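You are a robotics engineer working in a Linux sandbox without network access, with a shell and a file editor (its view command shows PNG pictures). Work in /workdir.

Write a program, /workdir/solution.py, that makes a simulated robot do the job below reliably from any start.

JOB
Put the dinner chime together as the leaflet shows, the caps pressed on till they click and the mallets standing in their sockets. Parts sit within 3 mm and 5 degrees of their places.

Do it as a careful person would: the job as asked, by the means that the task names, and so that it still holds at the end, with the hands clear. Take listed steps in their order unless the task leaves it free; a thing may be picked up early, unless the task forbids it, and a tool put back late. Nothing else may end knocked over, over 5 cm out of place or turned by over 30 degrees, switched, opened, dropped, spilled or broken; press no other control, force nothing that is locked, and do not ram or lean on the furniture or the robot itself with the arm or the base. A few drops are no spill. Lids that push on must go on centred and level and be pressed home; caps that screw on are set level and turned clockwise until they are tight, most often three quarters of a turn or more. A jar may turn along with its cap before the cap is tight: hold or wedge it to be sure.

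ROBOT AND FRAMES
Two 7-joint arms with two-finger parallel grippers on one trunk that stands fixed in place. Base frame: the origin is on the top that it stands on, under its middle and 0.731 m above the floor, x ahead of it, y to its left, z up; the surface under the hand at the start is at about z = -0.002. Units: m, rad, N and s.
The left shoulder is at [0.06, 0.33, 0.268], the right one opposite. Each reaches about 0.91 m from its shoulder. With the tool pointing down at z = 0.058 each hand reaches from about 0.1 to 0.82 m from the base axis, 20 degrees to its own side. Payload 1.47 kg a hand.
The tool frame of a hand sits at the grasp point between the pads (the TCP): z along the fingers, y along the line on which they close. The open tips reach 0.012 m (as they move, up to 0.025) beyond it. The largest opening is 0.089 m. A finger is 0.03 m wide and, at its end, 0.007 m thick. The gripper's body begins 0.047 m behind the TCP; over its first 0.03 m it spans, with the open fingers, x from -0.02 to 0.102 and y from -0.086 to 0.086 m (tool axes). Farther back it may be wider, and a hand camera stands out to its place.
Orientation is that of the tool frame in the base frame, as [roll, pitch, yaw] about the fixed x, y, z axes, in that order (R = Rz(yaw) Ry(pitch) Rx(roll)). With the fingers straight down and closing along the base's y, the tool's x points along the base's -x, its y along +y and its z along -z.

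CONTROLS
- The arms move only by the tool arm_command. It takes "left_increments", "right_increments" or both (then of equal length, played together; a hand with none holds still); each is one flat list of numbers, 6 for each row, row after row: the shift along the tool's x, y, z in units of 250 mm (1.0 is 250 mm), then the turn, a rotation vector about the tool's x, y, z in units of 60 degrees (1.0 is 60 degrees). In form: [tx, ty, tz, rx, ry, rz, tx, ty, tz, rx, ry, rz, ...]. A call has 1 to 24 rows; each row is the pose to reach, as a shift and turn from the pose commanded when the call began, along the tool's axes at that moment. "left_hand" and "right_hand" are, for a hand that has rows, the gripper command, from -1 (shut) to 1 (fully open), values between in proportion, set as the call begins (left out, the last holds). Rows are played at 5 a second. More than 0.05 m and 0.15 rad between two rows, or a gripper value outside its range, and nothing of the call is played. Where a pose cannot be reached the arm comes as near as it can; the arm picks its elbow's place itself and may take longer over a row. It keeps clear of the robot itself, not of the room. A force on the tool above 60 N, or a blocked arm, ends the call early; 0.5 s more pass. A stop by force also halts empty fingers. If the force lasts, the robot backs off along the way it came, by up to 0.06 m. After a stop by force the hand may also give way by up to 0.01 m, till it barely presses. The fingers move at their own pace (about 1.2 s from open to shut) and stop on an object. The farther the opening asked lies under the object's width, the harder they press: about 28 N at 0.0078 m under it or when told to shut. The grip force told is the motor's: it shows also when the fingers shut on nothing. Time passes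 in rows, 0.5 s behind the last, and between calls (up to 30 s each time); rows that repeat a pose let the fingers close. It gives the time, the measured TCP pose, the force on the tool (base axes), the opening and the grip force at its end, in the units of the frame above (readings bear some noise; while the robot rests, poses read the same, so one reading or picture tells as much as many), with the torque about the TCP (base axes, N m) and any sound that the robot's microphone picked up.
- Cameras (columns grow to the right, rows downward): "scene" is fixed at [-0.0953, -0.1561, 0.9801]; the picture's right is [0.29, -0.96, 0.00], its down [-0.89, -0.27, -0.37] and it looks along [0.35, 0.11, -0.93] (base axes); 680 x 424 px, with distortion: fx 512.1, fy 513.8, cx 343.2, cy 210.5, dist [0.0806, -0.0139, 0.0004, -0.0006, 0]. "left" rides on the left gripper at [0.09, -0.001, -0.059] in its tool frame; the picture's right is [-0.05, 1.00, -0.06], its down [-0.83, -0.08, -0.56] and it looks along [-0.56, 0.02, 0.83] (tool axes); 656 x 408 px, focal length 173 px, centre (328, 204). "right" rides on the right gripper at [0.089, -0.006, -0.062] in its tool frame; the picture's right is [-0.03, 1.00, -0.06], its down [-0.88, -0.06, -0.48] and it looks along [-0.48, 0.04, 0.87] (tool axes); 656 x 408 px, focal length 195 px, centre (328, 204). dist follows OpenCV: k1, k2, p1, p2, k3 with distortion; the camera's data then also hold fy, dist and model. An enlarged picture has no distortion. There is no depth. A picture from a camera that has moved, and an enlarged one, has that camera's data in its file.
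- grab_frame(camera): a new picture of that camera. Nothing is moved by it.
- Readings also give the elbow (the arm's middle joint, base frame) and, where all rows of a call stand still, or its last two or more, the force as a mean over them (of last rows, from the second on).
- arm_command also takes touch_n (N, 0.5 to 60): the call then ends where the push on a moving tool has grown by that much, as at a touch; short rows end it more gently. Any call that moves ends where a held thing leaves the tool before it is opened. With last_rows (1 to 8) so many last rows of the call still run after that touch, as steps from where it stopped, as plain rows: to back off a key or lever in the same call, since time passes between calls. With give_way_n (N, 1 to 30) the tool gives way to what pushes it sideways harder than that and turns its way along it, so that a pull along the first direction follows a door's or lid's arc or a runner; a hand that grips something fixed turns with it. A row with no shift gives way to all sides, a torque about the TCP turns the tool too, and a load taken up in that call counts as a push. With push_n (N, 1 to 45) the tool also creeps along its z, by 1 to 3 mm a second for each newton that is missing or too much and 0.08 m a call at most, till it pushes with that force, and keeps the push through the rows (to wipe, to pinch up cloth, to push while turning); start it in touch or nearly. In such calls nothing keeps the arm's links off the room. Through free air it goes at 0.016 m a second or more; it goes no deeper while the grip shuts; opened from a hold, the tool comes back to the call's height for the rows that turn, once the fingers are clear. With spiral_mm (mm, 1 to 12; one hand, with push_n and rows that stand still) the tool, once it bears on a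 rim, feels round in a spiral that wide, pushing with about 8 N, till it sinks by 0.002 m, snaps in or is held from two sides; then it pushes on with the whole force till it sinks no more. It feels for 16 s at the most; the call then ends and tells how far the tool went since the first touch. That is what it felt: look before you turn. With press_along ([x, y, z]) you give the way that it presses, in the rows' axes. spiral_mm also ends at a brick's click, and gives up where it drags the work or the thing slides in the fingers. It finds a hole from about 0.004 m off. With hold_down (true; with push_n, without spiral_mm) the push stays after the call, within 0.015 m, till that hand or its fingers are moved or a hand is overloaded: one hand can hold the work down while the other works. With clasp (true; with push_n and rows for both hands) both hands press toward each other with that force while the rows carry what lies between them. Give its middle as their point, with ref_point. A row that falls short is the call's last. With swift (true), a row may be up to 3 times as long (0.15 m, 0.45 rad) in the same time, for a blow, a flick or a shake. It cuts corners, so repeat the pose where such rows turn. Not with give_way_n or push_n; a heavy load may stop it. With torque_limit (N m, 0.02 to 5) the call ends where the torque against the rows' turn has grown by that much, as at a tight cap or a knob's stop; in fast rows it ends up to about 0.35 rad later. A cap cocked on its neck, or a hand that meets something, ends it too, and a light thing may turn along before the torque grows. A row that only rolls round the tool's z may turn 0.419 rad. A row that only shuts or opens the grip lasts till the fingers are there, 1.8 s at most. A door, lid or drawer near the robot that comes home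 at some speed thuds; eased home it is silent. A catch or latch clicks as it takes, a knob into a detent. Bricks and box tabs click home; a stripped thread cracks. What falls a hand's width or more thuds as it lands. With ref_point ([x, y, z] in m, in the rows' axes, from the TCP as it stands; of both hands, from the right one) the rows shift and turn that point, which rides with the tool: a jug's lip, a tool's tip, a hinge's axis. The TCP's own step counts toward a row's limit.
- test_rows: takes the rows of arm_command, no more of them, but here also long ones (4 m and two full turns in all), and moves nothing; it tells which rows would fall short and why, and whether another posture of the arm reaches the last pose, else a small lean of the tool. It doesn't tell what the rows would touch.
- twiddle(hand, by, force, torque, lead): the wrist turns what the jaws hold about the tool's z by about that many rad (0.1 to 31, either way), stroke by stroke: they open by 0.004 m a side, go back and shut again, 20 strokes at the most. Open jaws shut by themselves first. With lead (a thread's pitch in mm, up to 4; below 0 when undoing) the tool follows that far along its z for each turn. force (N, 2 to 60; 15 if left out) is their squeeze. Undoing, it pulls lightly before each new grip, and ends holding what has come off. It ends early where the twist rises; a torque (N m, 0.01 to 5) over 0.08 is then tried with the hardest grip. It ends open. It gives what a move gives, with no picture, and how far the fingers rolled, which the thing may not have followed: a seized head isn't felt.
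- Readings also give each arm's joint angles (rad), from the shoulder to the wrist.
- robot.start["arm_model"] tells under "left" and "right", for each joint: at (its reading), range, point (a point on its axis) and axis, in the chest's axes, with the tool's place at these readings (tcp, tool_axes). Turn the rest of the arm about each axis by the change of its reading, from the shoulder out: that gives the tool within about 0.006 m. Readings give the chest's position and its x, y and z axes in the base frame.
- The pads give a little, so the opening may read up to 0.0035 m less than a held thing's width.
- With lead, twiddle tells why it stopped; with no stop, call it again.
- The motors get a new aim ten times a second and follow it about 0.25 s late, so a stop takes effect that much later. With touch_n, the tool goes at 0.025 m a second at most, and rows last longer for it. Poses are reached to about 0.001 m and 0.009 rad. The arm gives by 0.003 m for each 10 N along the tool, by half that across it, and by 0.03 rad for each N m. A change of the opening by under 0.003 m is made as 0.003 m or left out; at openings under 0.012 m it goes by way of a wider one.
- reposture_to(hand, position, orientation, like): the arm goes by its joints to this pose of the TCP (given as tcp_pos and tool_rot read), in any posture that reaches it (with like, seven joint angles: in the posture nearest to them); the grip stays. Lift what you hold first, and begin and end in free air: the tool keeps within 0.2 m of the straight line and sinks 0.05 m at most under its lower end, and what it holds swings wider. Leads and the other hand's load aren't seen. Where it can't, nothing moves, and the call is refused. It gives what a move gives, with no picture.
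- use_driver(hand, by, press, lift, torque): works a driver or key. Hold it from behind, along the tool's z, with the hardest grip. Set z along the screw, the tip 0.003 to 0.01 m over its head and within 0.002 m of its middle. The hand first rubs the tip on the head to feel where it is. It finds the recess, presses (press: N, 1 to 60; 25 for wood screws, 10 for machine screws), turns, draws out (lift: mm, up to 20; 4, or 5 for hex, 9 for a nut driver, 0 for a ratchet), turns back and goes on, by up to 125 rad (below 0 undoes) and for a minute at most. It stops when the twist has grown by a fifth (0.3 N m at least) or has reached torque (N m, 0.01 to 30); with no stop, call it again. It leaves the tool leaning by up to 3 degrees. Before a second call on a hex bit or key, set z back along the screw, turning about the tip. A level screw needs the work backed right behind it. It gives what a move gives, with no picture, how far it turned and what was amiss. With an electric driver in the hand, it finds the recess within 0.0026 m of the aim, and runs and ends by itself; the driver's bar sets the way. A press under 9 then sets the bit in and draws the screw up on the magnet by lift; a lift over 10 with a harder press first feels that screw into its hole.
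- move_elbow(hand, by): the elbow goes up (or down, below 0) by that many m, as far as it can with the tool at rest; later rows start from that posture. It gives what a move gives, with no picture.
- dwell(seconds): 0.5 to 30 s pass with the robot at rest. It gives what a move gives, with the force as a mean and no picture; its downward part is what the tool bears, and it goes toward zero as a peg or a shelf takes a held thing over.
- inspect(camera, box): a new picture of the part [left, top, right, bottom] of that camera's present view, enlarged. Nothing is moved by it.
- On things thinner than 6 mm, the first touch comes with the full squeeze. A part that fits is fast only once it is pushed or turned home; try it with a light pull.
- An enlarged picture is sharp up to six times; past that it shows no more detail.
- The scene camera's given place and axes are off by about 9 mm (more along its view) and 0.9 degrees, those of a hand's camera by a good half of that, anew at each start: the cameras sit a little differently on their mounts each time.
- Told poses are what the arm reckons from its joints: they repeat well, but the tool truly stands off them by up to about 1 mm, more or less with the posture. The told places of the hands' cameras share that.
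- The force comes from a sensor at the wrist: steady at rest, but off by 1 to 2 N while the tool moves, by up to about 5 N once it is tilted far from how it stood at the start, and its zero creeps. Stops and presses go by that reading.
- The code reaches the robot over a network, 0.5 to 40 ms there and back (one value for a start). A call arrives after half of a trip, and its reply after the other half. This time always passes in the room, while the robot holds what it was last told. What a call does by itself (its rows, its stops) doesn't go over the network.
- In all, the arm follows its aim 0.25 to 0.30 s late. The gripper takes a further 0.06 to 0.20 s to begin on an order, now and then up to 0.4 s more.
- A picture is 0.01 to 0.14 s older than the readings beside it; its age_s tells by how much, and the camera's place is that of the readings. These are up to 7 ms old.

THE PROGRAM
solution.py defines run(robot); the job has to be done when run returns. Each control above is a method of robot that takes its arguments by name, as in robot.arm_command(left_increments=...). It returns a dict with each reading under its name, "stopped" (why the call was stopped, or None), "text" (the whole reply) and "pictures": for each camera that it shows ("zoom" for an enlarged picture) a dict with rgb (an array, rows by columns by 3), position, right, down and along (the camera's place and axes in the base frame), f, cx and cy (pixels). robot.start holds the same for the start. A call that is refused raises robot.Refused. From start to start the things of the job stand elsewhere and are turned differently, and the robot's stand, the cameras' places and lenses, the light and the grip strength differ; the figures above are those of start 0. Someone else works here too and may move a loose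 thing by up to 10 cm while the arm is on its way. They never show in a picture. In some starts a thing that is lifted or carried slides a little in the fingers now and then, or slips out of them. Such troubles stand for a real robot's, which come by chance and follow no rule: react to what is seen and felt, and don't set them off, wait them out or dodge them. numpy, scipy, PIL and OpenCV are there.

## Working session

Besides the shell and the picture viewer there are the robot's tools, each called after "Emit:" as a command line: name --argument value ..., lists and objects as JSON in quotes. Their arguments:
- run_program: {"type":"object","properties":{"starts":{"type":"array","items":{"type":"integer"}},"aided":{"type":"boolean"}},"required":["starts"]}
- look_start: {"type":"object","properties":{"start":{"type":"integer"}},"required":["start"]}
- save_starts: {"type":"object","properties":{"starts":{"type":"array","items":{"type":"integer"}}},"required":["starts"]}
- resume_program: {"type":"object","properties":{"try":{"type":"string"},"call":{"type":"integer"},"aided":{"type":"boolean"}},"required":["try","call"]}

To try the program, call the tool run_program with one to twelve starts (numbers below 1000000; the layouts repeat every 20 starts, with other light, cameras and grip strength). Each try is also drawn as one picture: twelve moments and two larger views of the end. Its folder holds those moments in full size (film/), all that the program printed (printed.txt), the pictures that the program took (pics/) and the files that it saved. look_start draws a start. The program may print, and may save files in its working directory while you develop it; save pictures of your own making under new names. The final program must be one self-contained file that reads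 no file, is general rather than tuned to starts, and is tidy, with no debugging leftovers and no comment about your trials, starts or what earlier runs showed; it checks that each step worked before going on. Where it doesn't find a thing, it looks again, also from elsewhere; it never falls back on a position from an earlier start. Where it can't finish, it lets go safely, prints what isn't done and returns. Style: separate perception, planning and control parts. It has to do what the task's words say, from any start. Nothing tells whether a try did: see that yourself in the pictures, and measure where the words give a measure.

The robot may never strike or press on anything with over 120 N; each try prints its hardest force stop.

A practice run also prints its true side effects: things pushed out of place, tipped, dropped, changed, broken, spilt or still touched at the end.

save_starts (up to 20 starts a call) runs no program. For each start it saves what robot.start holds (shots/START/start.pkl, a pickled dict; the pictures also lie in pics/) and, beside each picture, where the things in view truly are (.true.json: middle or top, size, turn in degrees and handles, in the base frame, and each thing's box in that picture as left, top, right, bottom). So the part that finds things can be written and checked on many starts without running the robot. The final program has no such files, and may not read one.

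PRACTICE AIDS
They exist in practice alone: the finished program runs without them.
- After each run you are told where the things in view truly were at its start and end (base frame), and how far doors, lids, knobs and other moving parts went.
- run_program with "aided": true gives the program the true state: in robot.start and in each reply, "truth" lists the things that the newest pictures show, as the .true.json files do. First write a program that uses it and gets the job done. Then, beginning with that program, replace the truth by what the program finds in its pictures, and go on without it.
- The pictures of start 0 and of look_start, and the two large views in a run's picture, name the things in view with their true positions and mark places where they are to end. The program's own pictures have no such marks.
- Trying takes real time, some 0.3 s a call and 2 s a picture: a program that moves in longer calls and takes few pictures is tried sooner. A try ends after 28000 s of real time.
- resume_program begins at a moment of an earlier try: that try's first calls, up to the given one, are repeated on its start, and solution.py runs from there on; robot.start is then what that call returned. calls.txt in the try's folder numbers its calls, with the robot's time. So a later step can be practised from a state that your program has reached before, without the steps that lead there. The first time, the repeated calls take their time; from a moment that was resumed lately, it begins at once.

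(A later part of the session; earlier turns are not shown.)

```bash
cd /workdir/dev && cat src/10_perception.py
```

```text
# =============================================================================
# Perception: cameras
# =============================================================================

WORK_AREA = ((0.0, -0.66), (0.66, 0.66))


def camera_pose(picture):
    u, _, vt = np.linalg.svd(np.column_stack([picture[k] for k in ('right', 'down', 'along')]))
    return Pose(np.array(picture['position'], float), u @ vt)


class Camera:
    """A hand's camera: its mount as told, the error of that, and its white balance."""

    def __init__(self, picture, tool):
        self.told_mount = tool.seeing(camera_pose(picture))
        self.f = picture['f']
        self.size = np.array(picture['rgb'].shape[1::-1])
        self.error = np.zeros(6)
        self.white = np.ones(3, np.float32)

    def corrected(self, told):
        return told.carrying(Pose(self.error[:3], turn(self.error[3:])))

    @property
    def mount(self):
        return self.corrected(self.told_mount)

    def window(self, tool, points):
        """The box of the picture that holds these points, for enlarging."""
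        q = self.mount.inner(tool.inner(points))
        uv = np.clip(self.size / 2 + self.f * q[:, :2] / np.maximum(q[:, 2:], 0.01), 0, self.size)
        share = np.clip((np.ptp(uv, axis=0) / self.size).max(), 1 / 6, 1)
        half = share * self.size / 2
        middle = np.clip((uv.min(0) + uv.max(0)) / 2, half, self.size - half)
        return [int(round(x)) for x in np.r_[middle - half, middle + half]]

    def balance(self, view):
        """Takes the commonest tint of the work top for white."""
        colours, seen = view.sample(view.rgb.astype(np.float32), level_grid(*WORK_AREA, 0, 0.005))
        colours = colours[seen] + 1
        colours = colours[(colours.min(1) > np.median(colours.min(1))) & (colours.max(1) < 250)]
        if len(colours) > 100:
            self.white = np.median(colours / colours.mean(1, keepdims=True), axis=0)


def tint(name, colours):
    """How strongly these colours show the named material; higher is more so."""
    r, g, b = np.moveaxis(colours, -1, 0)
    total = r + g + b + 25
    if name == 'dark':
        return -0.2 * np.log(colours.max(-1) + 12) - 0.6 * np.ptp(colours, axis=-1) / total
    if name == 'grey':
        return -np.ptp(colours, axis=-1) / total
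    return {'red': lambda: r - np.maximum(g, b), 'yellow': lambda: np.minimum(r, g) - b,
            'green': lambda: g - np.maximum(r, b), 'blue': lambda: b - np.maximum(r, g)}[name]() / total


class View:
    """A picture of a hand's camera, with what is needed to measure in it."""

    def __init__(self, picture, camera, tool, width):
        self.rgb, self.camera, self.tool, self.width = picture['rgb'], camera, tool, width
        self.told = camera_pose(picture)
        self.f = picture['f']
        self.centre = np.array([picture['cx'], picture['cy']]) - 0.5
        self.refresh()

    def refresh(self):
        """Takes over the camera's present calibration."""
        self.eye = self.camera.corrected(self.told)
        self.image = cv2.GaussianBlur(self.rgb.astype(np.float32), (0, 0), 0.7) / self.camera.white
        self.open = np.ones(self.rgb.shape[:2], np.uint8)
        for low, high in hand_blocks(self.width):
            self.cover(self.tool.outer(list(product(*zip(low - 0.7 * MM, high + 0.7 * MM)))))

    def cover(self, points):
        """Marks as hidden what lies behind the convex hull of these points."""
        points = points[self.eye.inner(points)[:, 2] > 0.005]
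        if len(points) > 2:
            cv2.fillConvexPoly(self.open, cv2.convexHull(self.project(points).round().astype(np.int32)), 0)

    def without(self, parts):
        """This view, with what lies behind these parts marked as hidden."""
        view = copy(self)
        view.open = self.open.copy()
        for part in parts:
            for piece in np.array_split(part.skin[::5], 4 if part.kind == 'mallet' else 1):
                view.cover(piece + 1 * MM * unit(piece - piece.mean(0)))
        return view

    def project(self, points):
        q = self.eye.inner(points)
        return self.centre + self.f * q[..., :2] / np.maximum(q[..., 2:], 1e-3)

    def pixels_per_metre(self, point):
        return self.f / max(self.eye.inner(point)[2], 0.03)

    def read(self, image, uv):
        """The image's values at a grid of pixels, and whether these are in plain sight."""
        uv = np.clip(uv, -1e4, 1e4).astype(np.float32)
        return (cv2.remap(image, uv, None, cv2.INTER_LINEAR, borderMode=cv2.BORDER_REPLICATE),
                cv2.remap(self.open, uv, None, cv2.INTER_NEAREST) > 0)

    def sample(self, image, points):
        return self.read(image, self.project(points))

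    def tint_at(self, name, points):
        """The named tint at a grid of points; NaN where they are hidden."""
        colours, seen = self.sample(self.image, points)
        return np.where(seen, tint(name, colours), np.nan)


def level_grid(low, high, z, step):
    x, y = np.meshgrid(np.arange(low[0], high[0], step), np.arange(low[1], high[1], step))
    return np.stack([x, y, np.full_like(x, z)], axis=-1)


# =============================================================================
# Perception: fitting a part's outline to the edges in pictures
# =============================================================================
# An outline is a list of strokes: (drawing points, points just ahead of them on
# the stroke, a point inside, the tints of which one is stronger inside, if any is known).

def circle_stroke(centre, radius, tints, n=32):
    rim = compass(n) * radius
    return centre + rim, centre + rim @ turn(0.02 * UP).T, np.array(centre, float), tints


def face_strokes(part, view, half, tints):
    """The edges of a part's top face behind which its sides are hidden."""
    eye = part.inner(view.eye.p) / part.stretch
    strokes = []
    for axis, sign in product((0, 1), (1, -1)):
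        if half[axis] - sign * eye[axis] > (0.15 if part.kind == 'box' else 0.02) * eye[2]:
            along = np.eye(3)[1 - axis]
            span = np.linspace(-0.9, 0.9, max(8, int(half[1 - axis] / 4))) * half[1 - axis]
            points = sign * half[axis] * np.eye(3)[axis] + span[:, None] * along
            strokes.append((points, points + 0.2 * along, np.zeros(3), tints))
    return strokes


def turned_points(profile, n=48):
    return np.concatenate([compass(n) * radius + z * UP for z, radius in profile])


def silhouette_stroke(part, view, profile, tints, n):
    """The silhouette of a convex turned shape."""
    points = turned_points(profile)
    uv = view.project(part.at(points))
    hull = cv2.convexHull(uv.astype(np.float32), returnPoints=False).ravel()
    hull = np.append(hull, hull[0])
    way = np.append(0, np.cumsum(np.linalg.norm(np.diff(points[hull], axis=0), axis=1) ** 0.8))
    marks = np.arange(n) / n * way[-1]
    here, ahead = (np.column_stack([np.interp(m, way, c) for c in points[hull].T])
                   for m in (marks, marks + 0.05))
    return here, ahead, points.mean(0), tints


def outline(part, view, covered=()):
    """A part's strokes in this view; `covered` names the box's slots that bear a bar."""
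    if part.kind == 'box':
        strokes = [circle_stroke(socket, 10, ['yellow']) for socket in SOCKETS]
        strokes += [circle_stroke((x, 0, 0), 10.8, ['grey']) for c, x in SLOT_X.items() if c not in covered]
        eye = part.inner(view.eye.p) / part.stretch
        for points, ahead, inside, tints in face_strokes(part, view, BOX_HALF, ['red']):
            free = np.ones(len(points), bool)
            for colour, z in product(covered, (FELT_TOP, FELT_TOP + BAR_THICK)):
                x, y, _ = (points + (eye - points) * z / eye[2]).T
                free &= (abs(x - SLOT_X[colour]) > BAR_WIDTH / 2 + 3) | (abs(y) > BAR_LENGTH[colour] / 2 + 4)
            if free.any():
                strokes.append((points[free], ahead[free], inside, tints))
        return strokes
    if part.kind == 'cap':
        return [silhouette_stroke(part, view, CAP, ['dark', 'grey'], 80)]
    if part.kind == 'mallet':
        points, ahead, inside, tints = silhouette_stroke(part, view, SHAFT, ['yellow'], 140)
        free = points[:, 2] < SHAFT[-1][0] - 10
        return [(points[free], ahead[free], inside, tints), silhouette_stroke(part, view, HEAD, ['red'], 40)]
    holes = [circle_stroke((sign * HOLE_X[part.kind], 0, 0), 3.3, [], 24) for sign in (1, -1)]
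    return ([circle_stroke((0, 0, 0), 9, [part.kind])] + holes
            + face_strokes(part, view, (BAR_LENGTH[part.kind] / 2, BAR_WIDTH / 2), []))


def fitting_step(tints, inner, outer):
    """From 0 to 1, how well a step between these colours suits a stroke with these tints."""
    if not tints:
        return 1
    return np.clip(np.max([tint(name, inner) - tint(name, outer) for name in tints], axis=0) / 0.04, 0, 1)


def slid_onto_edges(part, view, frame, reach):
    """The part, shifted along the x and y of the axes `frame` to where most of its outline has an edge."""
    scale = view.pixels_per_metre(part.p)
    step = max(0.6 / scale, 0.3 * MM)
    shifts = level_grid(np.negative(reach), reach, 0, step).reshape(-1, 3) @ frame.T
    moves = (view.project(part.mark + shifts) - view.project(part.mark))[:, None]
    score = 0
    for points, ahead, inside, tints in outline(part, view):
        uv, _, normal = stroke_in_view(part, view, points, ahead, inside)
        inner, outer = (view.read(view.image, uv + moves + k * step * scale * normal)[0] for k in (-1.5, 1.5))
        contrast = distance(inner, outer) / (np.linalg.norm(inner + outer, axis=-1) / 2 + 20)
        seen = view.read(view.image, uv + moves)[1]
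        score += (np.tanh(contrast / 0.15) * fitting_step(tints, inner, outer) * seen).sum(1)
    return part.shifted(shifts[score.argmax()])


def stroke_in_view(part, view, points, ahead, inside):
    """A stroke's pixels, with its directions and outward normals there."""
    uv = view.project(part.at(points))
    along = unit(view.project(part.at(ahead)) - uv)
    normal = along[:, ::-1] * (1, -1)
    inward = np.sum(normal * (uv - view.project(part.at(inside))), axis=1) < 0
    return uv, along, np.where(inward[:, None], -normal, normal)


def trace_edges(part, view, strokes, reach):
    """Seeks an edge within `reach` across each point of the strokes.

    Gives, for the points in plain sight, the drawing points, the edges' pixels, the
    outward normals in the picture and whether an edge was found.
    """
    span = max(2.5, reach * view.pixels_per_metre(part.p))
    offsets = np.arange(-np.ceil(span) - 3, np.ceil(span) + 3.1, 0.5)
    traced = []
    for points, ahead, inside, tints in strokes:
        uv, along, normal = stroke_in_view(part, view, points, ahead, inside)
        grid = uv[:, None] + normal[:, None] * offsets[:, None]
        colours = np.mean([view.read(view.image, grid + k * along[:, None])[0] for k in (-1, 0, 1)], axis=0)
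        seen = view.read(view.image, grid)[1]
        slope = np.linalg.norm(gaussian_filter1d(colours, 1.5, axis=1, order=1), axis=2)
        strength = slope / (np.linalg.norm(colours.mean(1), axis=1)[:, None] + 20)
        merit = strength * np.exp(-0.5 * (offsets / span) ** 2)
        merit *= fitting_step(tints, np.roll(colours, 5, axis=1), np.roll(colours, -5, axis=1))
        merit *= (strength >= np.roll(strength, 1, axis=1)) & (strength > np.roll(strength, -1, axis=1))
        merit *= (abs(offsets) <= span) & np.roll(seen, 4, axis=1) & np.roll(seen, -4, axis=1)
        rows, best = np.arange(len(uv)), np.clip(merit.argmax(1), 1, len(offsets) - 2)
        before, peak, after = (strength[rows, best + k] for k in (-1, 0, 1))
        offset = offsets[best] + 0.25 * (after - before) / np.maximum(2 * peak - before - after, 1e-9)
        found = merit[rows, best] > 0.006
        plain = seen[:, abs(offsets) <= 2].all(1)
        edge = uv + normal * np.where(found, offset, 0)[:, None]
        traced.append((points[plain], edge[plain], normal[plain], found[plain]))
    return [np.concatenate(column) for column in zip(*traced)]


def fit(part, views, doubt, reaches=(3 * MM, 1.5 * MM, 0.8 * MM), covered=(), frame=None,
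        cameras=(), hints=None):
    """Moves a part till its outline lies on the edges in the views.

    `doubt` tells how far off it may be: three shifts and three turns in `frame` (the base's
    axes at its origin, if none is given), then its two stretches. Each view may be off a
    little by itself. The errors of `cameras` are fitted too. `hints` tell where each view
    shows the part to begin with. The result's `match` is the share of the outline in sight
    that lies on an edge.
    """
    frame = frame or Pose(part.p, np.eye(3))
    local = frame.seeing(part)
    spread = list(doubt) + ([4 * MM] * 3 + [0.6 * DEG] * 3) * len(cameras)
    n = len(spread)
    for view in views:
        spread += [0.25 * MM * view.pixels_per_metre(part.p)] * 2 + [0.4]
    spread = np.maximum(spread, 1e-7)
    x = np.concatenate([np.zeros(8), *(camera.error for camera in cameras), np.zeros(3 * len(views))])

    def posed(x):
        for camera, error in zip(cameras, x[8:n].reshape(-1, 6)):
            camera.error = error.copy()
        for view in views if cameras else ():
            view.eye = view.camera.corrected(view.told)
        moved = frame.carrying(Pose(x[:3], turn(x[3:6])).carrying(local))
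        return replace(moved, wide=part.wide + x[6], tall=part.tall + x[7])

    def misses(x):
        now = posed(x)
        return np.concatenate([np.sum((view.project(now.at(points)) + own[:2] - edge) * normal, axis=1) + own[2]
                               for view, (points, edge, normal, _), own
                               in zip(views, traces, x[n:].reshape(-1, 3))])

    for k, reach in enumerate(reaches):
        guesses = hints if hints and k == 0 else [posed(x)] * len(views)
        traces = [trace_edges(guess, view, outline(guess, view, covered), reach)
                  for guess, view in zip(guesses, views)]
        found = np.concatenate([trace[3] for trace in traces])
        if found.sum() < 12:
            return replace(part, match=0.0)
        fine = np.concatenate([np.full(len(trace[3]), max(0.6, 0.15 * MM * view.pixels_per_metre(part.p)))
                               for trace, view in zip(traces, views)])
        for _ in range(5):
            miss = misses(x)
            tolerance = np.maximum(fine, 1.5 * np.median(abs(miss[found])))
            weight = found / (1 + (miss / tolerance) ** 2) / fine ** 2
            slopes = np.column_stack([(misses(x + 0.01 * step) - miss) / 0.01 for step in np.diag(spread)])
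            normal_matrix = slopes.T @ (slopes * weight[:, None]) + np.eye(len(x))
            x = x - spread * np.linalg.solve(normal_matrix, slopes.T @ (weight * miss) + x / spread)
    return replace(posed(x), match=float(np.mean(found & (abs(misses(x)) < 2 * fine))))


# =============================================================================
# Perception: finding the parts
# =============================================================================

def round_things(view, name, z, inner, outer, least, area=WORK_AREA, gaps=1):
    """Places at height z where a tint is stronger at the radius `inner` than at `outer`,
    all round but for `gaps` of twelve directions; the clearest come first."""
    step = 1.25 * MM
    grid = level_grid(*area, z, step)
    colours, seen = view.sample(view.image, grid)
    level = tint(name, cv2.GaussianBlur(colours, (0, 0), 0.9))

    def ring(image, radius):
        return np.array([np.roll(image, np.round(-d[1::-1] * radius / step).astype(int), (0, 1))
                         for d in compass(12)])

    contrast = np.where(ring(seen, outer), ring(level, inner) - ring(level, outer), -1).astype(np.float32)
    worst = np.partition(contrast, gaps, axis=0)[gaps]
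    score = cv2.GaussianBlur(np.maximum(worst, 0) * seen, (0, 0), 1.2)
    rows, columns = np.nonzero((score == cv2.dilate(score, np.ones((11, 11)))) & (score > least))
    order = np.argsort(-score[rows, columns])[:14]
    return grid[rows[order], columns[order]]


def find_box(view, like=None, covered=()):
    """The chime box, known by its two brass sockets and its row of sound holes or bars."""
    z = like.p[2] if like else BOX_HEIGHT * MM - 0.004
    rings = round_things(view, 'yellow', z + 2 * MM, 7.5 * MM, 14 * MM, 0.02, gaps=2)
    span = np.subtract(*SOCKETS)
    wood = np.array([[(x, y, 0) for x in (-64, -12, 40, 104) for y in (-74, -48, 20)]])
    best = None
    for a, b in permutations(rings, 2):
        wide = np.linalg.norm(a - b) / (np.linalg.norm(span) * MM)
        if not 0.8 < wide < 1.3:
            continue
        box = Part(np.zeros(3), turn(UP * (bearing(a - b) - np.pi / 2)), 'box', wide, like.tall if like else 1.0)
        box = box.shifted(a - box.at(SOCKETS[0]))
        if np.mean(view.tint_at('red', box.at(wood)) > 0.03) < 0.5:
            continue
        doubt = (0.01, 0.01, 1 * MM, 0, 0, 0.1, 0.002 if like else 0.1, 0)
        box = fit(replace(box, wide=(like or box).wide), [view], doubt, (5 * MM, 3 * MM, 1.5 * MM), covered,
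                  hints=[box])
        if box.match > (best.match if best else 0.5):
            best = box
    return best


def calibrated(cameras, views):
    """Fits these cameras' errors to views of the empty box, and gives the box; None if the views disagree."""
    hints = {view: box for view in views if (box := find_box(view))}
    if any(sum(view.camera is camera for view in hints) < 3 for camera in cameras):
        return None
    doubt = (0.02, 0.02, 0.02, 0, 0, 0.1, 0.1, 0)
    box = max(hints.values(), key=lambda box: box.match)
    box = fit(box, list(hints), doubt, (2 * MM, 2 * MM), cameras=cameras, hints=list(hints.values()))
    for view in views:
        view.refresh()
    box = fit(box, views, doubt, (4 * MM, 2 * MM, 1 * MM, 1 * MM), cameras=cameras)
    return box if box.match > 0.8 else None


def spot_bars(colour, view, kit, z, area):
    """Bars that lie about at height z: a spot of this colour on metal, between two holes."""
    bars = []
    ways = compass(240)[:120]
    for spot in round_things(view, colour, z, 5 * MM, 12.5 * MM * kit.wide, 0.025, area)[:5]:
        holes = spot + np.stack([ways, -ways], axis=1) * HOLE_X[colour] * MM * kit.wide
        beside = np.max([view.tint_at('dark', holes + d * 8 * MM) for d in compass(6)], axis=0)
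        depth = np.nan_to_num(view.tint_at('dark', holes) - beside)
        way = ways[np.argmax(gaussian_filter1d(depth.min(1) + 0.3 * depth.sum(1), 1, mode='wrap'))]
        bar = Part(spot, swing(EX, way), colour, kit.wide, kit.tall)
        bars.append(fit(bar, [view], (0.01, 0.01, 0.01, 2 * DEG, 2 * DEG, 0.1, 0.001, 0)))
    return bars


def spot_mallets(view, kit, z, area):
    """Lying mallets with their axes about at height z: a red head on a pale wooden shaft."""
    mallets = []
    ways = compass(360)
    aside = np.cross(UP, ways)[:, None] * 8 * MM
    for head in round_things(view, 'red', z, 6 * MM, 17 * MM * kit.wide, 0.04, area, gaps=3)[:8]:
        shaft = head + ways[:, None] * np.linspace(20, HEAD_Z - 8, 40)[:, None] * MM * kit.tall
        ridge = view.tint_at('yellow', shaft) - np.maximum(view.tint_at('yellow', shaft + aside),
                                                           view.tint_at('yellow', shaft - aside))
        score = gaussian_filter1d(np.clip(np.nan_to_num(ridge) / 0.06, 0, 1).mean(1), 1, mode='wrap')
        if score.max() > 0.4 and np.mean(view.tint_at('red', head + compass(12)[None] * 7 * MM) > 0.08) > 0.8:
            mallet = Part(np.zeros(3), swing(UP, -ways[score.argmax()]), 'mallet', kit.wide, kit.tall)
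            mallet = mallet.shifted(head - mallet.at((0, 0, HEAD_Z)))
            mallets.append(fit(with_shaft_end(mallet, view), [view], (0.01, 0.01, 0.004, 0.02, 0.02, 0.1, 0, 0.05)))
    return mallets


def with_shaft_end(mallet, view):
    """The mallet, stretched from its head to where the wood of its shaft ends."""
    head, lengths = mallet.at((0, 0, HEAD_Z)), np.arange(0.10, 0.20, 0.5 * MM)
    wood = view.tint_at('yellow', (head - lengths[:, None] * mallet.R[:, 2])[None])[0]
    if np.isnan(wood[:24]).any():
        return mallet
    ends = np.flatnonzero(gaussian_filter1d(wood, 1.5)[24:] < 0.3 * np.median(wood[:24]))
    if not len(ends):
        return mallet
    length = lengths[24 + ends[0]]
    return replace(mallet, p=head - length * mallet.R[:, 2], tall=length / (HEAD_Z * MM))


def spot_caps(view, kit, z, area):
    """Things with their middles about at height z that are black and the size of a cap."""
    caps = []
    for place in round_things(view, 'dark', z, 4 * MM, 14 * MM * kit.wide, 0.035, area, gaps=3):
        cap = slid_onto_edges(Part(place, np.eye(3), 'cap', kit.wide, kit.tall), view, np.eye(3), (9 * MM, 9 * MM))
        cap = fit(cap, [view], (0.01, 0.01, 0.003, 0, 0, 0, 0, 0), (1.5 * MM, 0.8 * MM))
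        inside = cap.at([compass(8) * 4])
        if np.mean(view.tint_at('grey', inside) > -0.08) > 0.7:
            caps.append(cap)
    return caps


def spot(kind, view, kit, z, area):
    """What looks like a part of this kind in one view, with its mark about at height z."""
    if kind in BAR_LENGTH:
        parts = spot_bars(kind, view, kit, z, area)
    else:
        parts = (spot_caps if kind == 'cap' else spot_mallets)(view, kit, z, area)
    return [part for part in parts if part.match > 0.3]


def meeting(eyes, marks):
    """Where two lines of sight come nearest to each other, and the gap between them there."""
    rays = unit(np.subtract(marks, eyes))
    lengths = np.linalg.lstsq(rays.T * (1, -1), eyes[1] - eyes[0], rcond=None)[0]
    ends = eyes + rays * lengths[:, None]
    return ends.mean(0), distance(*ends)


def measured(part, views):
    """The whole pose of a loose part whose mark is known, from two views."""
    shift = (5 * MM,) * 3
    if part.kind == 'mallet':
        return fit(part, views, (*shift, 0.1, 0.1, 0, 0, 0.05), frame=Pose(part.mark, part.R))
    if part.kind != 'cap':
        return fit(part, views, (*shift, 3 * DEG, 6 * DEG, 0.1, 0.002, 0), frame=Pose(part.p, part.R))
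    standing = fit(part, views, (*shift, 0, 0, 0, 0.005, 0.01), (1.5 * MM, 0.8 * MM))
    if standing.match > 0.92:
        return standing
    lying = [fit(replace(part, R=swing(UP, way)), views, (*shift, 0.02, 0.02, 0.3, 0.005, 0.01))
             for way in compass(12)]
    return max([standing] + lying, key=lambda cap: cap.match + 0.05 * (cap is standing))


def find_parts(kind, views, kit, levels, area):
    """The parts of a kind on which two views agree, the clearest first.

    They are sought with their marks about at the heights `levels`.
    """
    sightings = [(view, part) for view, z in product(views, levels) for part in spot(kind, view, kit, z, area)]
    sightings.sort(key=lambda sighting: -sighting[1].match)
    parts, tried = [], []
    for (view, part), (other_view, other) in combinations(sightings, 2):
        if view is other_view:
            continue
        mark, gap = meeting(np.array([view.eye.p, other_view.eye.p]), [part.mark, other.mark])
        if (gap > 4 * MM or not min(levels) - 0.025 < mark[2] < max(levels) + 0.025
                or any(distance(mark, known.mark) < 0.012 for known in parts)
                or sum(distance(mark, earlier) < 0.012 for earlier in tried) > 2):
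            continue
        tried.append(mark)
        if kind == 'mallet':
            part = replace(part, tall=part.tall * distance(mark, view.eye.p) / distance(part.mark, view.eye.p))
        part = measured(part.shifted(mark - part.mark), [view, other_view])
        if part.match > 0.7:
            parts.append(part)
    return sorted(parts, key=lambda part: -part.match)


def held_part(part, view, pinch):
    """A part in the fingers. It may have slid between the pads, or turned about the frame `pinch`."""
    return fit(part, [view], (4 * MM, 0.4 * MM, 1.5 * MM, 0.4 * DEG, 3 * DEG, 0.4 * DEG, 0, 0),
               (5 * MM, 2.5 * MM, 1.2 * MM, 0.8 * MM), frame=pinch)


def sits(part, views):
    """Whether the views show a part in this pose."""
    if part.kind == 'mallet':
        seen = fit(part, views, (0, 0, 3 * MM, 2 * DEG, 2 * DEG, 0, 0, 0), (6 * MM, 3 * MM, 1 * MM))
    else:
        seen = fit(part, views, (2 * MM, 2 * MM, 2 * MM, 1 * DEG, 1 * DEG, 1 * DEG, 0, 0))
    return seen.match > 0.5 and distance(seen.p, part.p) < 3 * MM and seen.R[2, 2] > np.cos(5 * DEG)
```

```bash
cd /workdir/dev && cat src/20_obstacles.py src/30_planning.py
```

```text
# =============================================================================
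# Perception: what else stands about
# =============================================================================

def standing_things(views, table):
    """Points on the edges of whatever stands on the work top, where the views agree on them."""
    step = 4 * MM
    heights = table + np.arange(0, 0.34, 6 * MM)
    area = ((0.1, -0.75), (0.8, 0.7))
    shades = [cv2.GaussianBlur(np.log(view.image.mean(2) + 15), (0, 0), view.f / 300) for view in views]

    def mean(image):
        return cv2.blur(image, (7, 7))

    agreement = []
    for z in heights:
        grid = level_grid(*area, z, step)
        total, squares, count = 0, 0, 0
        for view, shade in zip(views, shades):
            flat, seen = view.sample(shade, grid)
            drop = view.eye.p[2] - z
            seen &= np.linalg.norm(grid[..., :2] - view.eye.p[:2], axis=-1) < 3.5 * drop
            seen = cv2.erode(seen.astype(np.uint8), np.ones((7, 7)))
            slope = np.dstack([cv2.Sobel(flat, cv2.CV_32F, *d) for d in ((1, 0), (0, 1))]) / 8
            slope *= (seen / np.sqrt(mean((slope ** 2).sum(2)) + 0.012 ** 2))[..., None]
            total, squares, count = total + slope, squares + (slope ** 2).sum(2), count + seen.astype(np.float32)
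        shared = ((total ** 2).sum(2) - squares) / np.maximum(count * (count - 1), 12)
        agreement.append(np.where(shared > 0.3, mean(shared), 0))
    agreement = np.array(agreement)
    layer, row, column = np.nonzero(agreement > 0.3)
    points = np.column_stack([grid[row, column, :2], heights[layer]])
    merit = agreement[layer, row, column]
    votes, chances = np.zeros((2, len(points)))
    for view in views:
        seen = in_sight(view, points)
        u, v = view.project(points[seen]).round().astype(int).T
        best = np.zeros(view.open.shape, np.float32)
        np.maximum.at(best, (v, u), merit[seen])
        chances += seen
        votes[seen] += merit[seen] > 0.9 * cv2.dilate(best, np.ones((5, 5)))[v, u]
    points = points[(votes >= 0.6 * chances) & (points[:, 2] > table + 0.03)]
    return points[cKDTree(points).query_ball_point(points, 0.02, return_length=True) >= 8]


def in_sight(view, points):
    u, v = view.project(points).round().astype(int).T
    inside = (u >= 0) & (u < view.open.shape[1]) & (v >= 0) & (v < view.open.shape[0])
    inside[inside] = view.open[v[inside], u[inside]] > 0
    return inside


def leaflet_sheet(points, table):
    """Points all over the leaflet: the leaning plane that holds most of the given points."""
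    normals = np.array([turn(UP * heading) @ turn(EY * lean) @ -EX for heading, lean
                        in product(np.arange(-30, 31, 2) * DEG, np.arange(16, 48, 2) * DEG)])
    tallies = np.array([gaussian_filter1d(np.histogram(points @ normal, 300, (-0.9, 0))[0] * 1.0, 1)
                        for normal in normals])
    best, shelf = np.unravel_index(tallies.argmax(), tallies.shape)
    normal, offset = normals[best], -0.9 + (shelf + 0.5) * 3 * MM
    across = unit(np.cross(UP, normal))
    upward = np.cross(normal, across)
    spots = np.sort(points[abs(points @ normal - offset) < 6 * MM] @ across)
    spots = max(np.split(spots, np.flatnonzero(np.diff(spots) > 0.03) + 1), key=len)
    if len(spots) < 100:
        return np.zeros((0, 3))
    foot = normal * offset + upward * (table - offset * normal[2]) / upward[2]
    sheet = level_grid((spots[0] - 0.02, 0), (spots[-1] + 0.02, 0.38), 0, 3 * MM).reshape(-1, 3)
    return Pose(foot, np.column_stack([across, upward, normal])).outer(sheet)


def clutter(views, table, box):
    """Points on the leaflet and on the other big things that stand round the work."""
    points = standing_things(views, table)
    points = points[(abs(box.inner(points) / box.stretch)[:, :2] > np.add(BOX_HALF, 25)).any(1)]
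    low = points[(points[:, 2] > table + 0.045) & (points[:, 2] < table + 0.15)]
    if len(low):
        tree = cKDTree(low)
        group = connected_components(tree.sparse_distance_matrix(tree, 0.012), directed=False)[1]
        low = low[np.bincount(group)[group] >= 120]
    return np.concatenate([leaflet_sheet(points, table), low])


def tray_woodwork(views, table, tall, area):
    """Points on the pale wooden rims, rails and rests of the trays."""
    found = []
    for height in (12.5 * MM * tall, 20 * MM * tall):
        grid = level_grid(*area, table + height, 1.4 * MM)
        pale = np.array([view.tint_at('yellow', grid) for view in views])
        found.append(grid[((pale > 0.05).sum(0) >= 2) & ~(pale < 0.04).any(0)])
    return np.concatenate(found)


# =============================================================================
# Planning: what is known of the bench, and the room that it leaves
# =============================================================================

NO_POINTS = np.zeros((0, 3))


def hand_skin(width):
    """Points all over the hand, in the tool frame: those of the finger ends, and the others."""
    blocks = hand_blocks(width)
    return (np.concatenate([lattice(*block, 4 * MM) for block in blocks[:4]]),
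            np.concatenate([lattice(*block, 10 * MM) for block in blocks[4:]]
                           + [lattice(*block, 16 * MM) for block in WRIST_BLOCKS]))


class Relief:
    """A map of heights, made of points on the things that stand on a floor."""
    CORNER, EXTENT = np.array([-0.3, -0.9]), np.array([1.3, 1.8])

    def __init__(self, points, floor, step):
        self.step = step
        self.heights = np.full(np.ceil(self.EXTENT / step).astype(int), floor, np.float32)
        np.maximum.at(self.heights.ravel(), self.cells(points), points[:, 2])
        self.grown = {}

    def cells(self, points):
        index = ((points[..., :2] - self.CORNER) / self.step).astype(int)
        return np.ravel_multi_index(np.moveaxis(index, -1, 0), self.heights.shape, mode='clip')

    def depths(self, pose, skin, margins):
        """How deep a skin in this pose dips into the relief, widened by each of the margins."""
        points = pose.outer(skin)
        cells = self.cells(points)
        for margin in set(margins) - set(self.grown):
            size = 2 * round(margin / self.step) + 1
            disc = cv2.getStructuringElement(cv2.MORPH_ELLIPSE, (size, size))
            self.grown[margin] = cv2.dilate(self.heights, disc).ravel()
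        return np.array([(self.grown[margin][cells] - points[:, 2]).max() for margin in margins])


class Room:
    """The room for the hand among the things that are known well, those known roughly and the robot's posts."""

    def __init__(self, things, rough, posts, floor):
        self.fine = Relief(things, floor, 1.5 * MM)
        self.coarse = Relief(things, floor, 4 * MM)
        self.rough = Relief(rough, -1, 5 * MM)
        self.posts = Relief(posts, -1, 5 * MM)

    def crowding(self, poses, width):
        """For each tool pose, a cost that grows as the hand comes nearer to things."""
        fingers, rest = hand_skin(width)
        whole = np.concatenate([fingers[::4], rest])
        # relief, skin, margins in mm, the share of them that is also wanted above, their costs
        rules = [(self.fine, fingers, (0, 1.5, 3, 6), 0.15, (100, 8, 3, 1)),
                 (self.coarse, rest, (4, 8, 16, 28), 0.7, (100, 8, 3, 1)),
                 (self.rough, whole, (0, 10, 20, 35), 1, (20, 8, 4, 2)),
                 (self.posts, whole, (0, 15, 30), 0, (20, 4, 1))]
        costs = np.zeros(len(poses))
        for relief, skin, margins, above, weights in rules:
            margins = np.multiply(margins, MM)
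            depths = np.array([relief.depths(pose, skin, margins) for pose in poses]) + above * margins
            costs += np.clip(depths / (1.5 * MM), 0, 1) @ weights
        return costs

    def lift(self, poses, skin):
        """How much higher than through these poses a skin has to pass to be well clear of all."""
        return max(0, *(relief.depths(pose, skin, [margin])[0] + above for pose, (relief, margin, above)
                        in product(poses, ((self.coarse, 0.016, 0.012), (self.rough, 0.025, 0.03)))))


class Bench:
    """All that has been seen on the work top, and what has been put in its seat."""

    def __init__(self, feet):
        self.box = None
        self.loose = []
        self.filled = []
        self.woodwork = self.clutter = NO_POINTS
        disc = np.concatenate([compass(96) * radius for radius in np.arange(0, 0.056, 4 * MM)])
        self.posts = np.concatenate([disc + (x, y, 0.3) for x, y in feet])

    @property
    def table(self):
        return self.box.at((0, 0, -BOX_HEIGHT))[2]

    @property
    def covered(self):
        return [seat.kind for seat in self.filled if seat in BAR_SEATS]

    def levels(self, kind, everywhere):
        """The heights of the mark of a part on its tray, or of one that may lie anywhere."""
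        if kind in BAR_LENGTH:
            heights = (20, 8, 32, 48, 60, 72)
        else:
            heights = (11, 32, 52, 66) if kind == 'cap' else (19, 38, 56, 72)
        return [self.table + height * MM * self.box.tall for height in heights[:None if everywhere else 1]]

    def room(self, taking=None):
        """The room for a hand that is to take this loose part, or none."""
        if self.box is None:
            return Room(NO_POINTS, NO_POINTS, self.posts, 0)
        parts = [self.box, *(seat.part(self.box) for seat in self.filled), *self.loose]
        things = np.concatenate([self.woodwork] + [part.skin for part in parts if part is not taking])
        floor = self.table
        if taking and taking.kind not in BAR_LENGTH:
            floor = taking.skin[:, 2].min()
        return Room(things, self.clutter, self.posts, floor)


# =============================================================================
# Planning: the arm's joints and the ways between poses
# =============================================================================

def pointing(heading, tilt=0.0):
    """Tool axes: fingers down and camera facing `heading`, then tilted so that the camera rises."""
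    return turn(UP * heading) @ np.diag([-1.0, 1.0, -1.0]) @ turn(EY * tilt)


class Linkage:
    """An arm's chain of joints, to foresee how it would stand at a tool pose."""

    def __init__(self, model, chest):
        self.at = np.array(model['at'])
        self.points, self.axes = chest.outer(model['point']), unit(np.array(model['axis']) @ chest.R.T)
        self.tool = chest.carrying(Pose(np.array(model['tcp']), np.transpose(model['tool_axes'])))
        self.shoulder = self.points[0]
        self.wrist_sense = -np.sign(self.axes[6] @ self.tool.R[:, 2])

    def forward(self, joints):
        """The tool's places, axes and Jacobians at rows of joint angles."""
        R, shift = np.tile(np.eye(3), (len(joints), 1, 1)), np.zeros((len(joints), 3))
        hinges = []
        for point, axis, angles in zip(self.points, self.axes, (joints - self.at).T):
            hinges.append((R @ point + shift, R @ axis))
            R = R @ turn(angles[:, None] * axis)
            shift = hinges[-1][0] - R @ point
        tcp = R @ self.tool.p + shift
        columns = [np.hstack([np.cross(axis, tcp - point), axis]) for point, axis in hinges]
        return tcp, R @ self.tool.R, np.stack(columns, axis=-1)

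    def postures(self, poses):
        """The joint angles, elbow up and a little out, at these tool poses, and by how much they miss them."""
        places, axes = np.array([pose.p for pose in poses]), np.array([pose.R for pose in poses])
        azimuth = bearing(places - 0.25 * axes[:, :, 2] - self.shoulder)
        joints = np.tile([0.85, -0.4, -0.7, 2.1, -0.25, 1.3, 0], (len(poses), 1))
        joints[:, 0] += azimuth * self.axes[0, 2]
        joints[:, 6] = (bearing(axes[:, :, 0]) - azimuth) * self.wrist_sense
        for _ in range(25):
            tcp, R, slopes = self.forward(joints)
            slopes[:, :, 2] = 0
            miss = np.hstack([places - tcp, turn_of(axes @ R.transpose(0, 2, 1))])
            back = slopes.transpose(0, 2, 1)
            step = (back @ np.linalg.solve(slopes @ back + 1e-4 * np.eye(6), miss[..., None]))[..., 0]
            joints += step / np.maximum(1, abs(step).max(1, keepdims=True) / 0.3)
        joints[:, 6] = wrapped(joints[:, 6])
        return joints, np.linalg.norm(miss, axis=1)

    def strain(self, poses, present):
        """For each tool pose, a cost that grows toward the joints' limits and with the way there."""
        joints, miss = self.postures(poses)
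        low, high = (-2.6, -1.3, -1, 0.6, -1.4, 0.5, -2.45), (2.6, 1.3, 1, 2.9, 1.4, 2.4, 2.3)
        excess = abs(joints - np.clip(joints, low, high))
        return 30 * (excess ** 2).sum(1) + 0.3 * abs(joints - present).sum(1) + 300 * (miss > 0.003)


def between(a, b, shift_step, turn_step):
    """Poses on the straight way from a to b, with b but without a."""
    spin = turn_of(b.R @ a.R.T)
    n = int(max(distance(a.p, b.p) / shift_step, np.linalg.norm(spin) / turn_step)) + 1
    return [Pose(a.p + (b.p - a.p) * k / n, turn(spin * k / n) @ a.R) for k in range(1, n + 1)]


def arc(linkage, start, joints, goal):
    """Poses from start to goal, round the shoulder, on which the wrist turns within its range."""
    def polar(pose):
        offset, lean = pose.p - linkage.shoulder, swing(-UP, pose.R[:, 2])
        return np.r_[bearing(offset), np.hypot(*offset[:2]), offset[2],
                     bearing(-lean.T @ pose.R[:, 0]), turn_of(lean)]

    a, b = polar(start), polar(goal)
    wanted = (linkage.postures([goal])[0][0, 6] - joints[6]) * linkage.wrist_sense + b[0] - a[0]
    b[3] = a[3] + wanted + wrapped(b[3] - a[3] - wanted)
    change = abs(b - a)
    way = np.linalg.norm(change[:3] * (max(a[1], b[1]), 1, 1))
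    n = int(max(way / 0.035, (change[3] + np.linalg.norm(change[4:])) / 0.13)) + 2
    return [Pose(linkage.shoulder + turn(UP * azimuth) @ (radius, 0, z), turn(lean) @ pointing(heading))
            for azimuth, radius, z, heading, *lean in np.linspace(a, b, n)]


def route(linkage, start, joints, goal, room, skin):
    """The way up, across and down from start to goal on which a skin clears all things.

    The poses at its corners come three times, as the arm would cut them otherwise.
    """
    top = max(start.p[2], goal.p[2])
    level = [pose.shifted(UP * (top - pose.p[2])) for pose in (start, goal)]
    across = arc(linkage, level[0], joints, level[1])
    lift = room.lift(across, skin)
    across = [pose.shifted(UP * lift) for pose in across]
    return across[:1] * 2 + across + across[-1:] * 2 + [goal]


# =============================================================================
# Planning: where to look from, how to grip and how to put down
# =============================================================================

def vantage(camera, point, reach, heading, tilt, ahead=14, aside=0):
    """The tool pose from which the camera sees a point, `reach` away, so many degrees `ahead`
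    and `aside` of the fingers' direction. Heading and tilt are in degrees too."""
    R = pointing(heading * DEG, tilt * DEG)
    ray = turn(-ahead * DEG * EY) @ turn(aside * DEG * EX) @ UP
    return Pose(point - R @ (ray * reach + camera.mount.p), R)


@dataclass(frozen=True, eq=False)
class Grip:
    """A tool pose that pinches a point, the fingers' opening on the way in, and a cost for being second best."""
    tool: Pose
    point: np.ndarray
    opening: float
    cost: float


def pinch(part, point, R, aside, sink, play, cost):
    """The grip that has a point `aside` of the pads' middle and their lower corners `sink` under it."""
    corner = PAD_HALF * abs(R[2, 0]) + aside * R[2, 0]
    depth = (sink - corner) / -R[2, 2]
    tool = Pose(point - R @ (aside, 0, finger_reach(part.girth) - depth), R)
    return Grip(tool, point, part.girth + 2 * play, cost + max(0, 6 - play / MM))


def bar_grips(bar):
    """Across the bar, near its middle."""
    for flip, tilt, along, share, play in product((0, np.pi), (0, -12), (0, -14, 14), (1.2, 0.75), (6, 4, 2.5)):
        yield pinch(bar, bar.at((along, 0, 0)), bar.R @ pointing(flip, tilt * DEG), 0,
                    (share * BAR_THICK + abs(tilt) / 10) * MM * bar.tall, play * MM,
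                    abs(tilt) / 2 + abs(along) / 4 + 8 * (1.2 - share))


def cap_grips(cap):
    """Round a standing cap from above, with its rim left free."""
    holds = ((0, 0), (0, -8), (0, 8), (-15, 5), (-28, 8), (15, -5))
    for heading, (tilt, aside), play in product(np.arange(0, 360, 15), holds, (7, 3)):
        yield pinch(cap, cap.p, pointing(heading * DEG, tilt * DEG), aside * MM,
                    (4 + abs(tilt) / 22) * MM * cap.tall, play * MM, abs(tilt) / 8 + abs(aside) / 3)


def tipping_grips(cap):
    """A cap that has to be tipped over, at the pads' edge that will come to be lowest."""
    lying = abs(cap.R[2, 2]) < 0.7
    for skew, tilt, play in product((0, -12, 12) if lying else range(0, 360, 15), (-8, 0), (7, 3)):
        yield pinch(cap, cap.p, pointing(bearing(-cap.R[:, 2]) + skew * DEG, tilt * DEG), -8 * MM,
                    cap.p[2] - cap.skin[:, 2].min() - 1.5 * MM, play * MM, lying * abs(skew) / 4)


def mallet_grips(mallet):
    """By the shaft below the head, leaning over the head, so that a quarter turn stands it up."""
    to_head = mallet.R[:, 2]
    slope = swing(unit(to_head * (1, 1, 0)), to_head)
    leans = {40: 0, 50: 1, 32: 2, -28: 10}
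    for tilt, roll, gap, sink in product(leans, (0, -10, 10, -20, 20), (44, 52, 60, 70), (9, 7, 5.5)):
        R = turn(to_head * roll * DEG) @ slope @ pointing(bearing(to_head * np.sign(tilt)), tilt * DEG)
        yield pinch(mallet, mallet.mark - to_head * gap * MM, R, -8 * MM * np.sign(tilt), sink * MM,
                    (6 - abs(roll) / 10) * MM, leans[tilt] + abs(roll) / 10 + abs(gap - 52) / 10 + 1.5 * (9 - sink))


def stands(cap):
    return cap.R[2, 2] > 0.9


def grips(part):
    if part.kind == 'cap':
        return list(cap_grips(part) if stands(part) else tipping_grips(part))
    return list(mallet_grips(part) if part.kind == 'mallet' else bar_grips(part))


def grip_costs(options, part, goals, room, linkage, joints, failed):
    """What each grip costs, with putting the part down in the best of the poses `goals`.

    Grips cost more the more they are like one that has failed.
    """
    poses = [grip.tool for grip in options]
    costs = np.array([grip.cost for grip in options]) + linkage.strain(poses, joints)
    for opening in {grip.opening for grip in options}:
        some = [k for k, grip in enumerate(options) if grip.opening == opening]
        costs[some] += room.crowding([poses[k] for k in some], opening)
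    corners = lattice((-0.015, -0.02, -0.03), (0.015, 0.02, 0.025), 1)
    for grip in failed:
        apart = np.array([distance(pose.outer(corners), grip.tool.outer(corners)).mean() for pose in poses])
        costs += 12 * np.exp(-apart / 0.012)
    if goals:
        onward = np.full(len(options), 200.0)
        for k in np.argsort(costs)[:40]:
            ends = [tool_for(poses[k].seeing(part), goal) for goal in goals]
            onward[k] = min(200, *(room.crowding(ends, release_opening(part)) + linkage.strain(ends, joints)))
        costs += onward
    return costs


def tipped_poses(load, cap, room):
    """Tool poses that set a held cap down tipped over, on clear spots near where it lay, with their costs."""
    floor = room.coarse.heights.min()
    spots = level_grid(cap.p[:2] - 0.15, cap.p[:2] + 0.15, floor + 0.012, 0.02).reshape(-1, 3)
    costs = 15 * distance(spots, cap.p)
    for relief in (room.coarse, room.rough, room.posts):
        costs += [(relief.depths(Pose(spot, np.eye(3)), [-0.01 * UP], (0.02, 0.028, 0.036)) > 0) @ (100, 5, 2)
                  for spot in spots]
    choices = list(product(np.argsort(costs)[:16], (pointing(h * DEG, 60 * DEG) for h in range(0, 360, 20))))
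    return [Pose(spots[k] - R @ load.p, R) for k, R in choices], costs[[k for k, _ in choices]]


def release_opening(part):
    """An opening that frees a part, and lets a mallet's head pass."""
    return part.girth + {'cap': 0.012, 'mallet': 0.030}.get(part.kind, 0.008)


def tool_for(load, goal):
    """The tool pose that brings a load, given in the tool frame, to the pose `goal`."""
    return goal.carrying(load.seeing(Pose(np.zeros(3), np.eye(3))))


def seatings(seat, box):
    """The poses that a part may have in its seat."""
    return [seat.part(box, spin * DEG) for spin in range(0, 360, 180 if seat in BAR_SEATS else 15)]


def nearest_seating(seat, box, part):
    """The pose in its seat to which a part comes by the least turn."""
    level = swing(part.R[:, 2], box.R[:, 2]) @ part.R
    spin = bearing(seat.part(box).R.T @ level[:, 0])
    return seat.part(box, np.round(spin / np.pi) * np.pi if seat in BAR_SEATS else spin)


def settled_in_grip(part, point, tool):
    """A part in the tool frame, after the pads have centred it at this point and squared it."""
    load, point = tool.seeing(part), tool.inner(point)
    if part.kind in BAR_LENGTH:
        square = swing(load.R[:, 1], EY * np.sign(load.R[1, 1]))
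    else:
        square = swing(load.R[:, 2], unit(load.R[:, 2] * (1, 0, 1)))
    return Pose(point * (1, 0, 1), square).carrying(load.shifted(-point))
```

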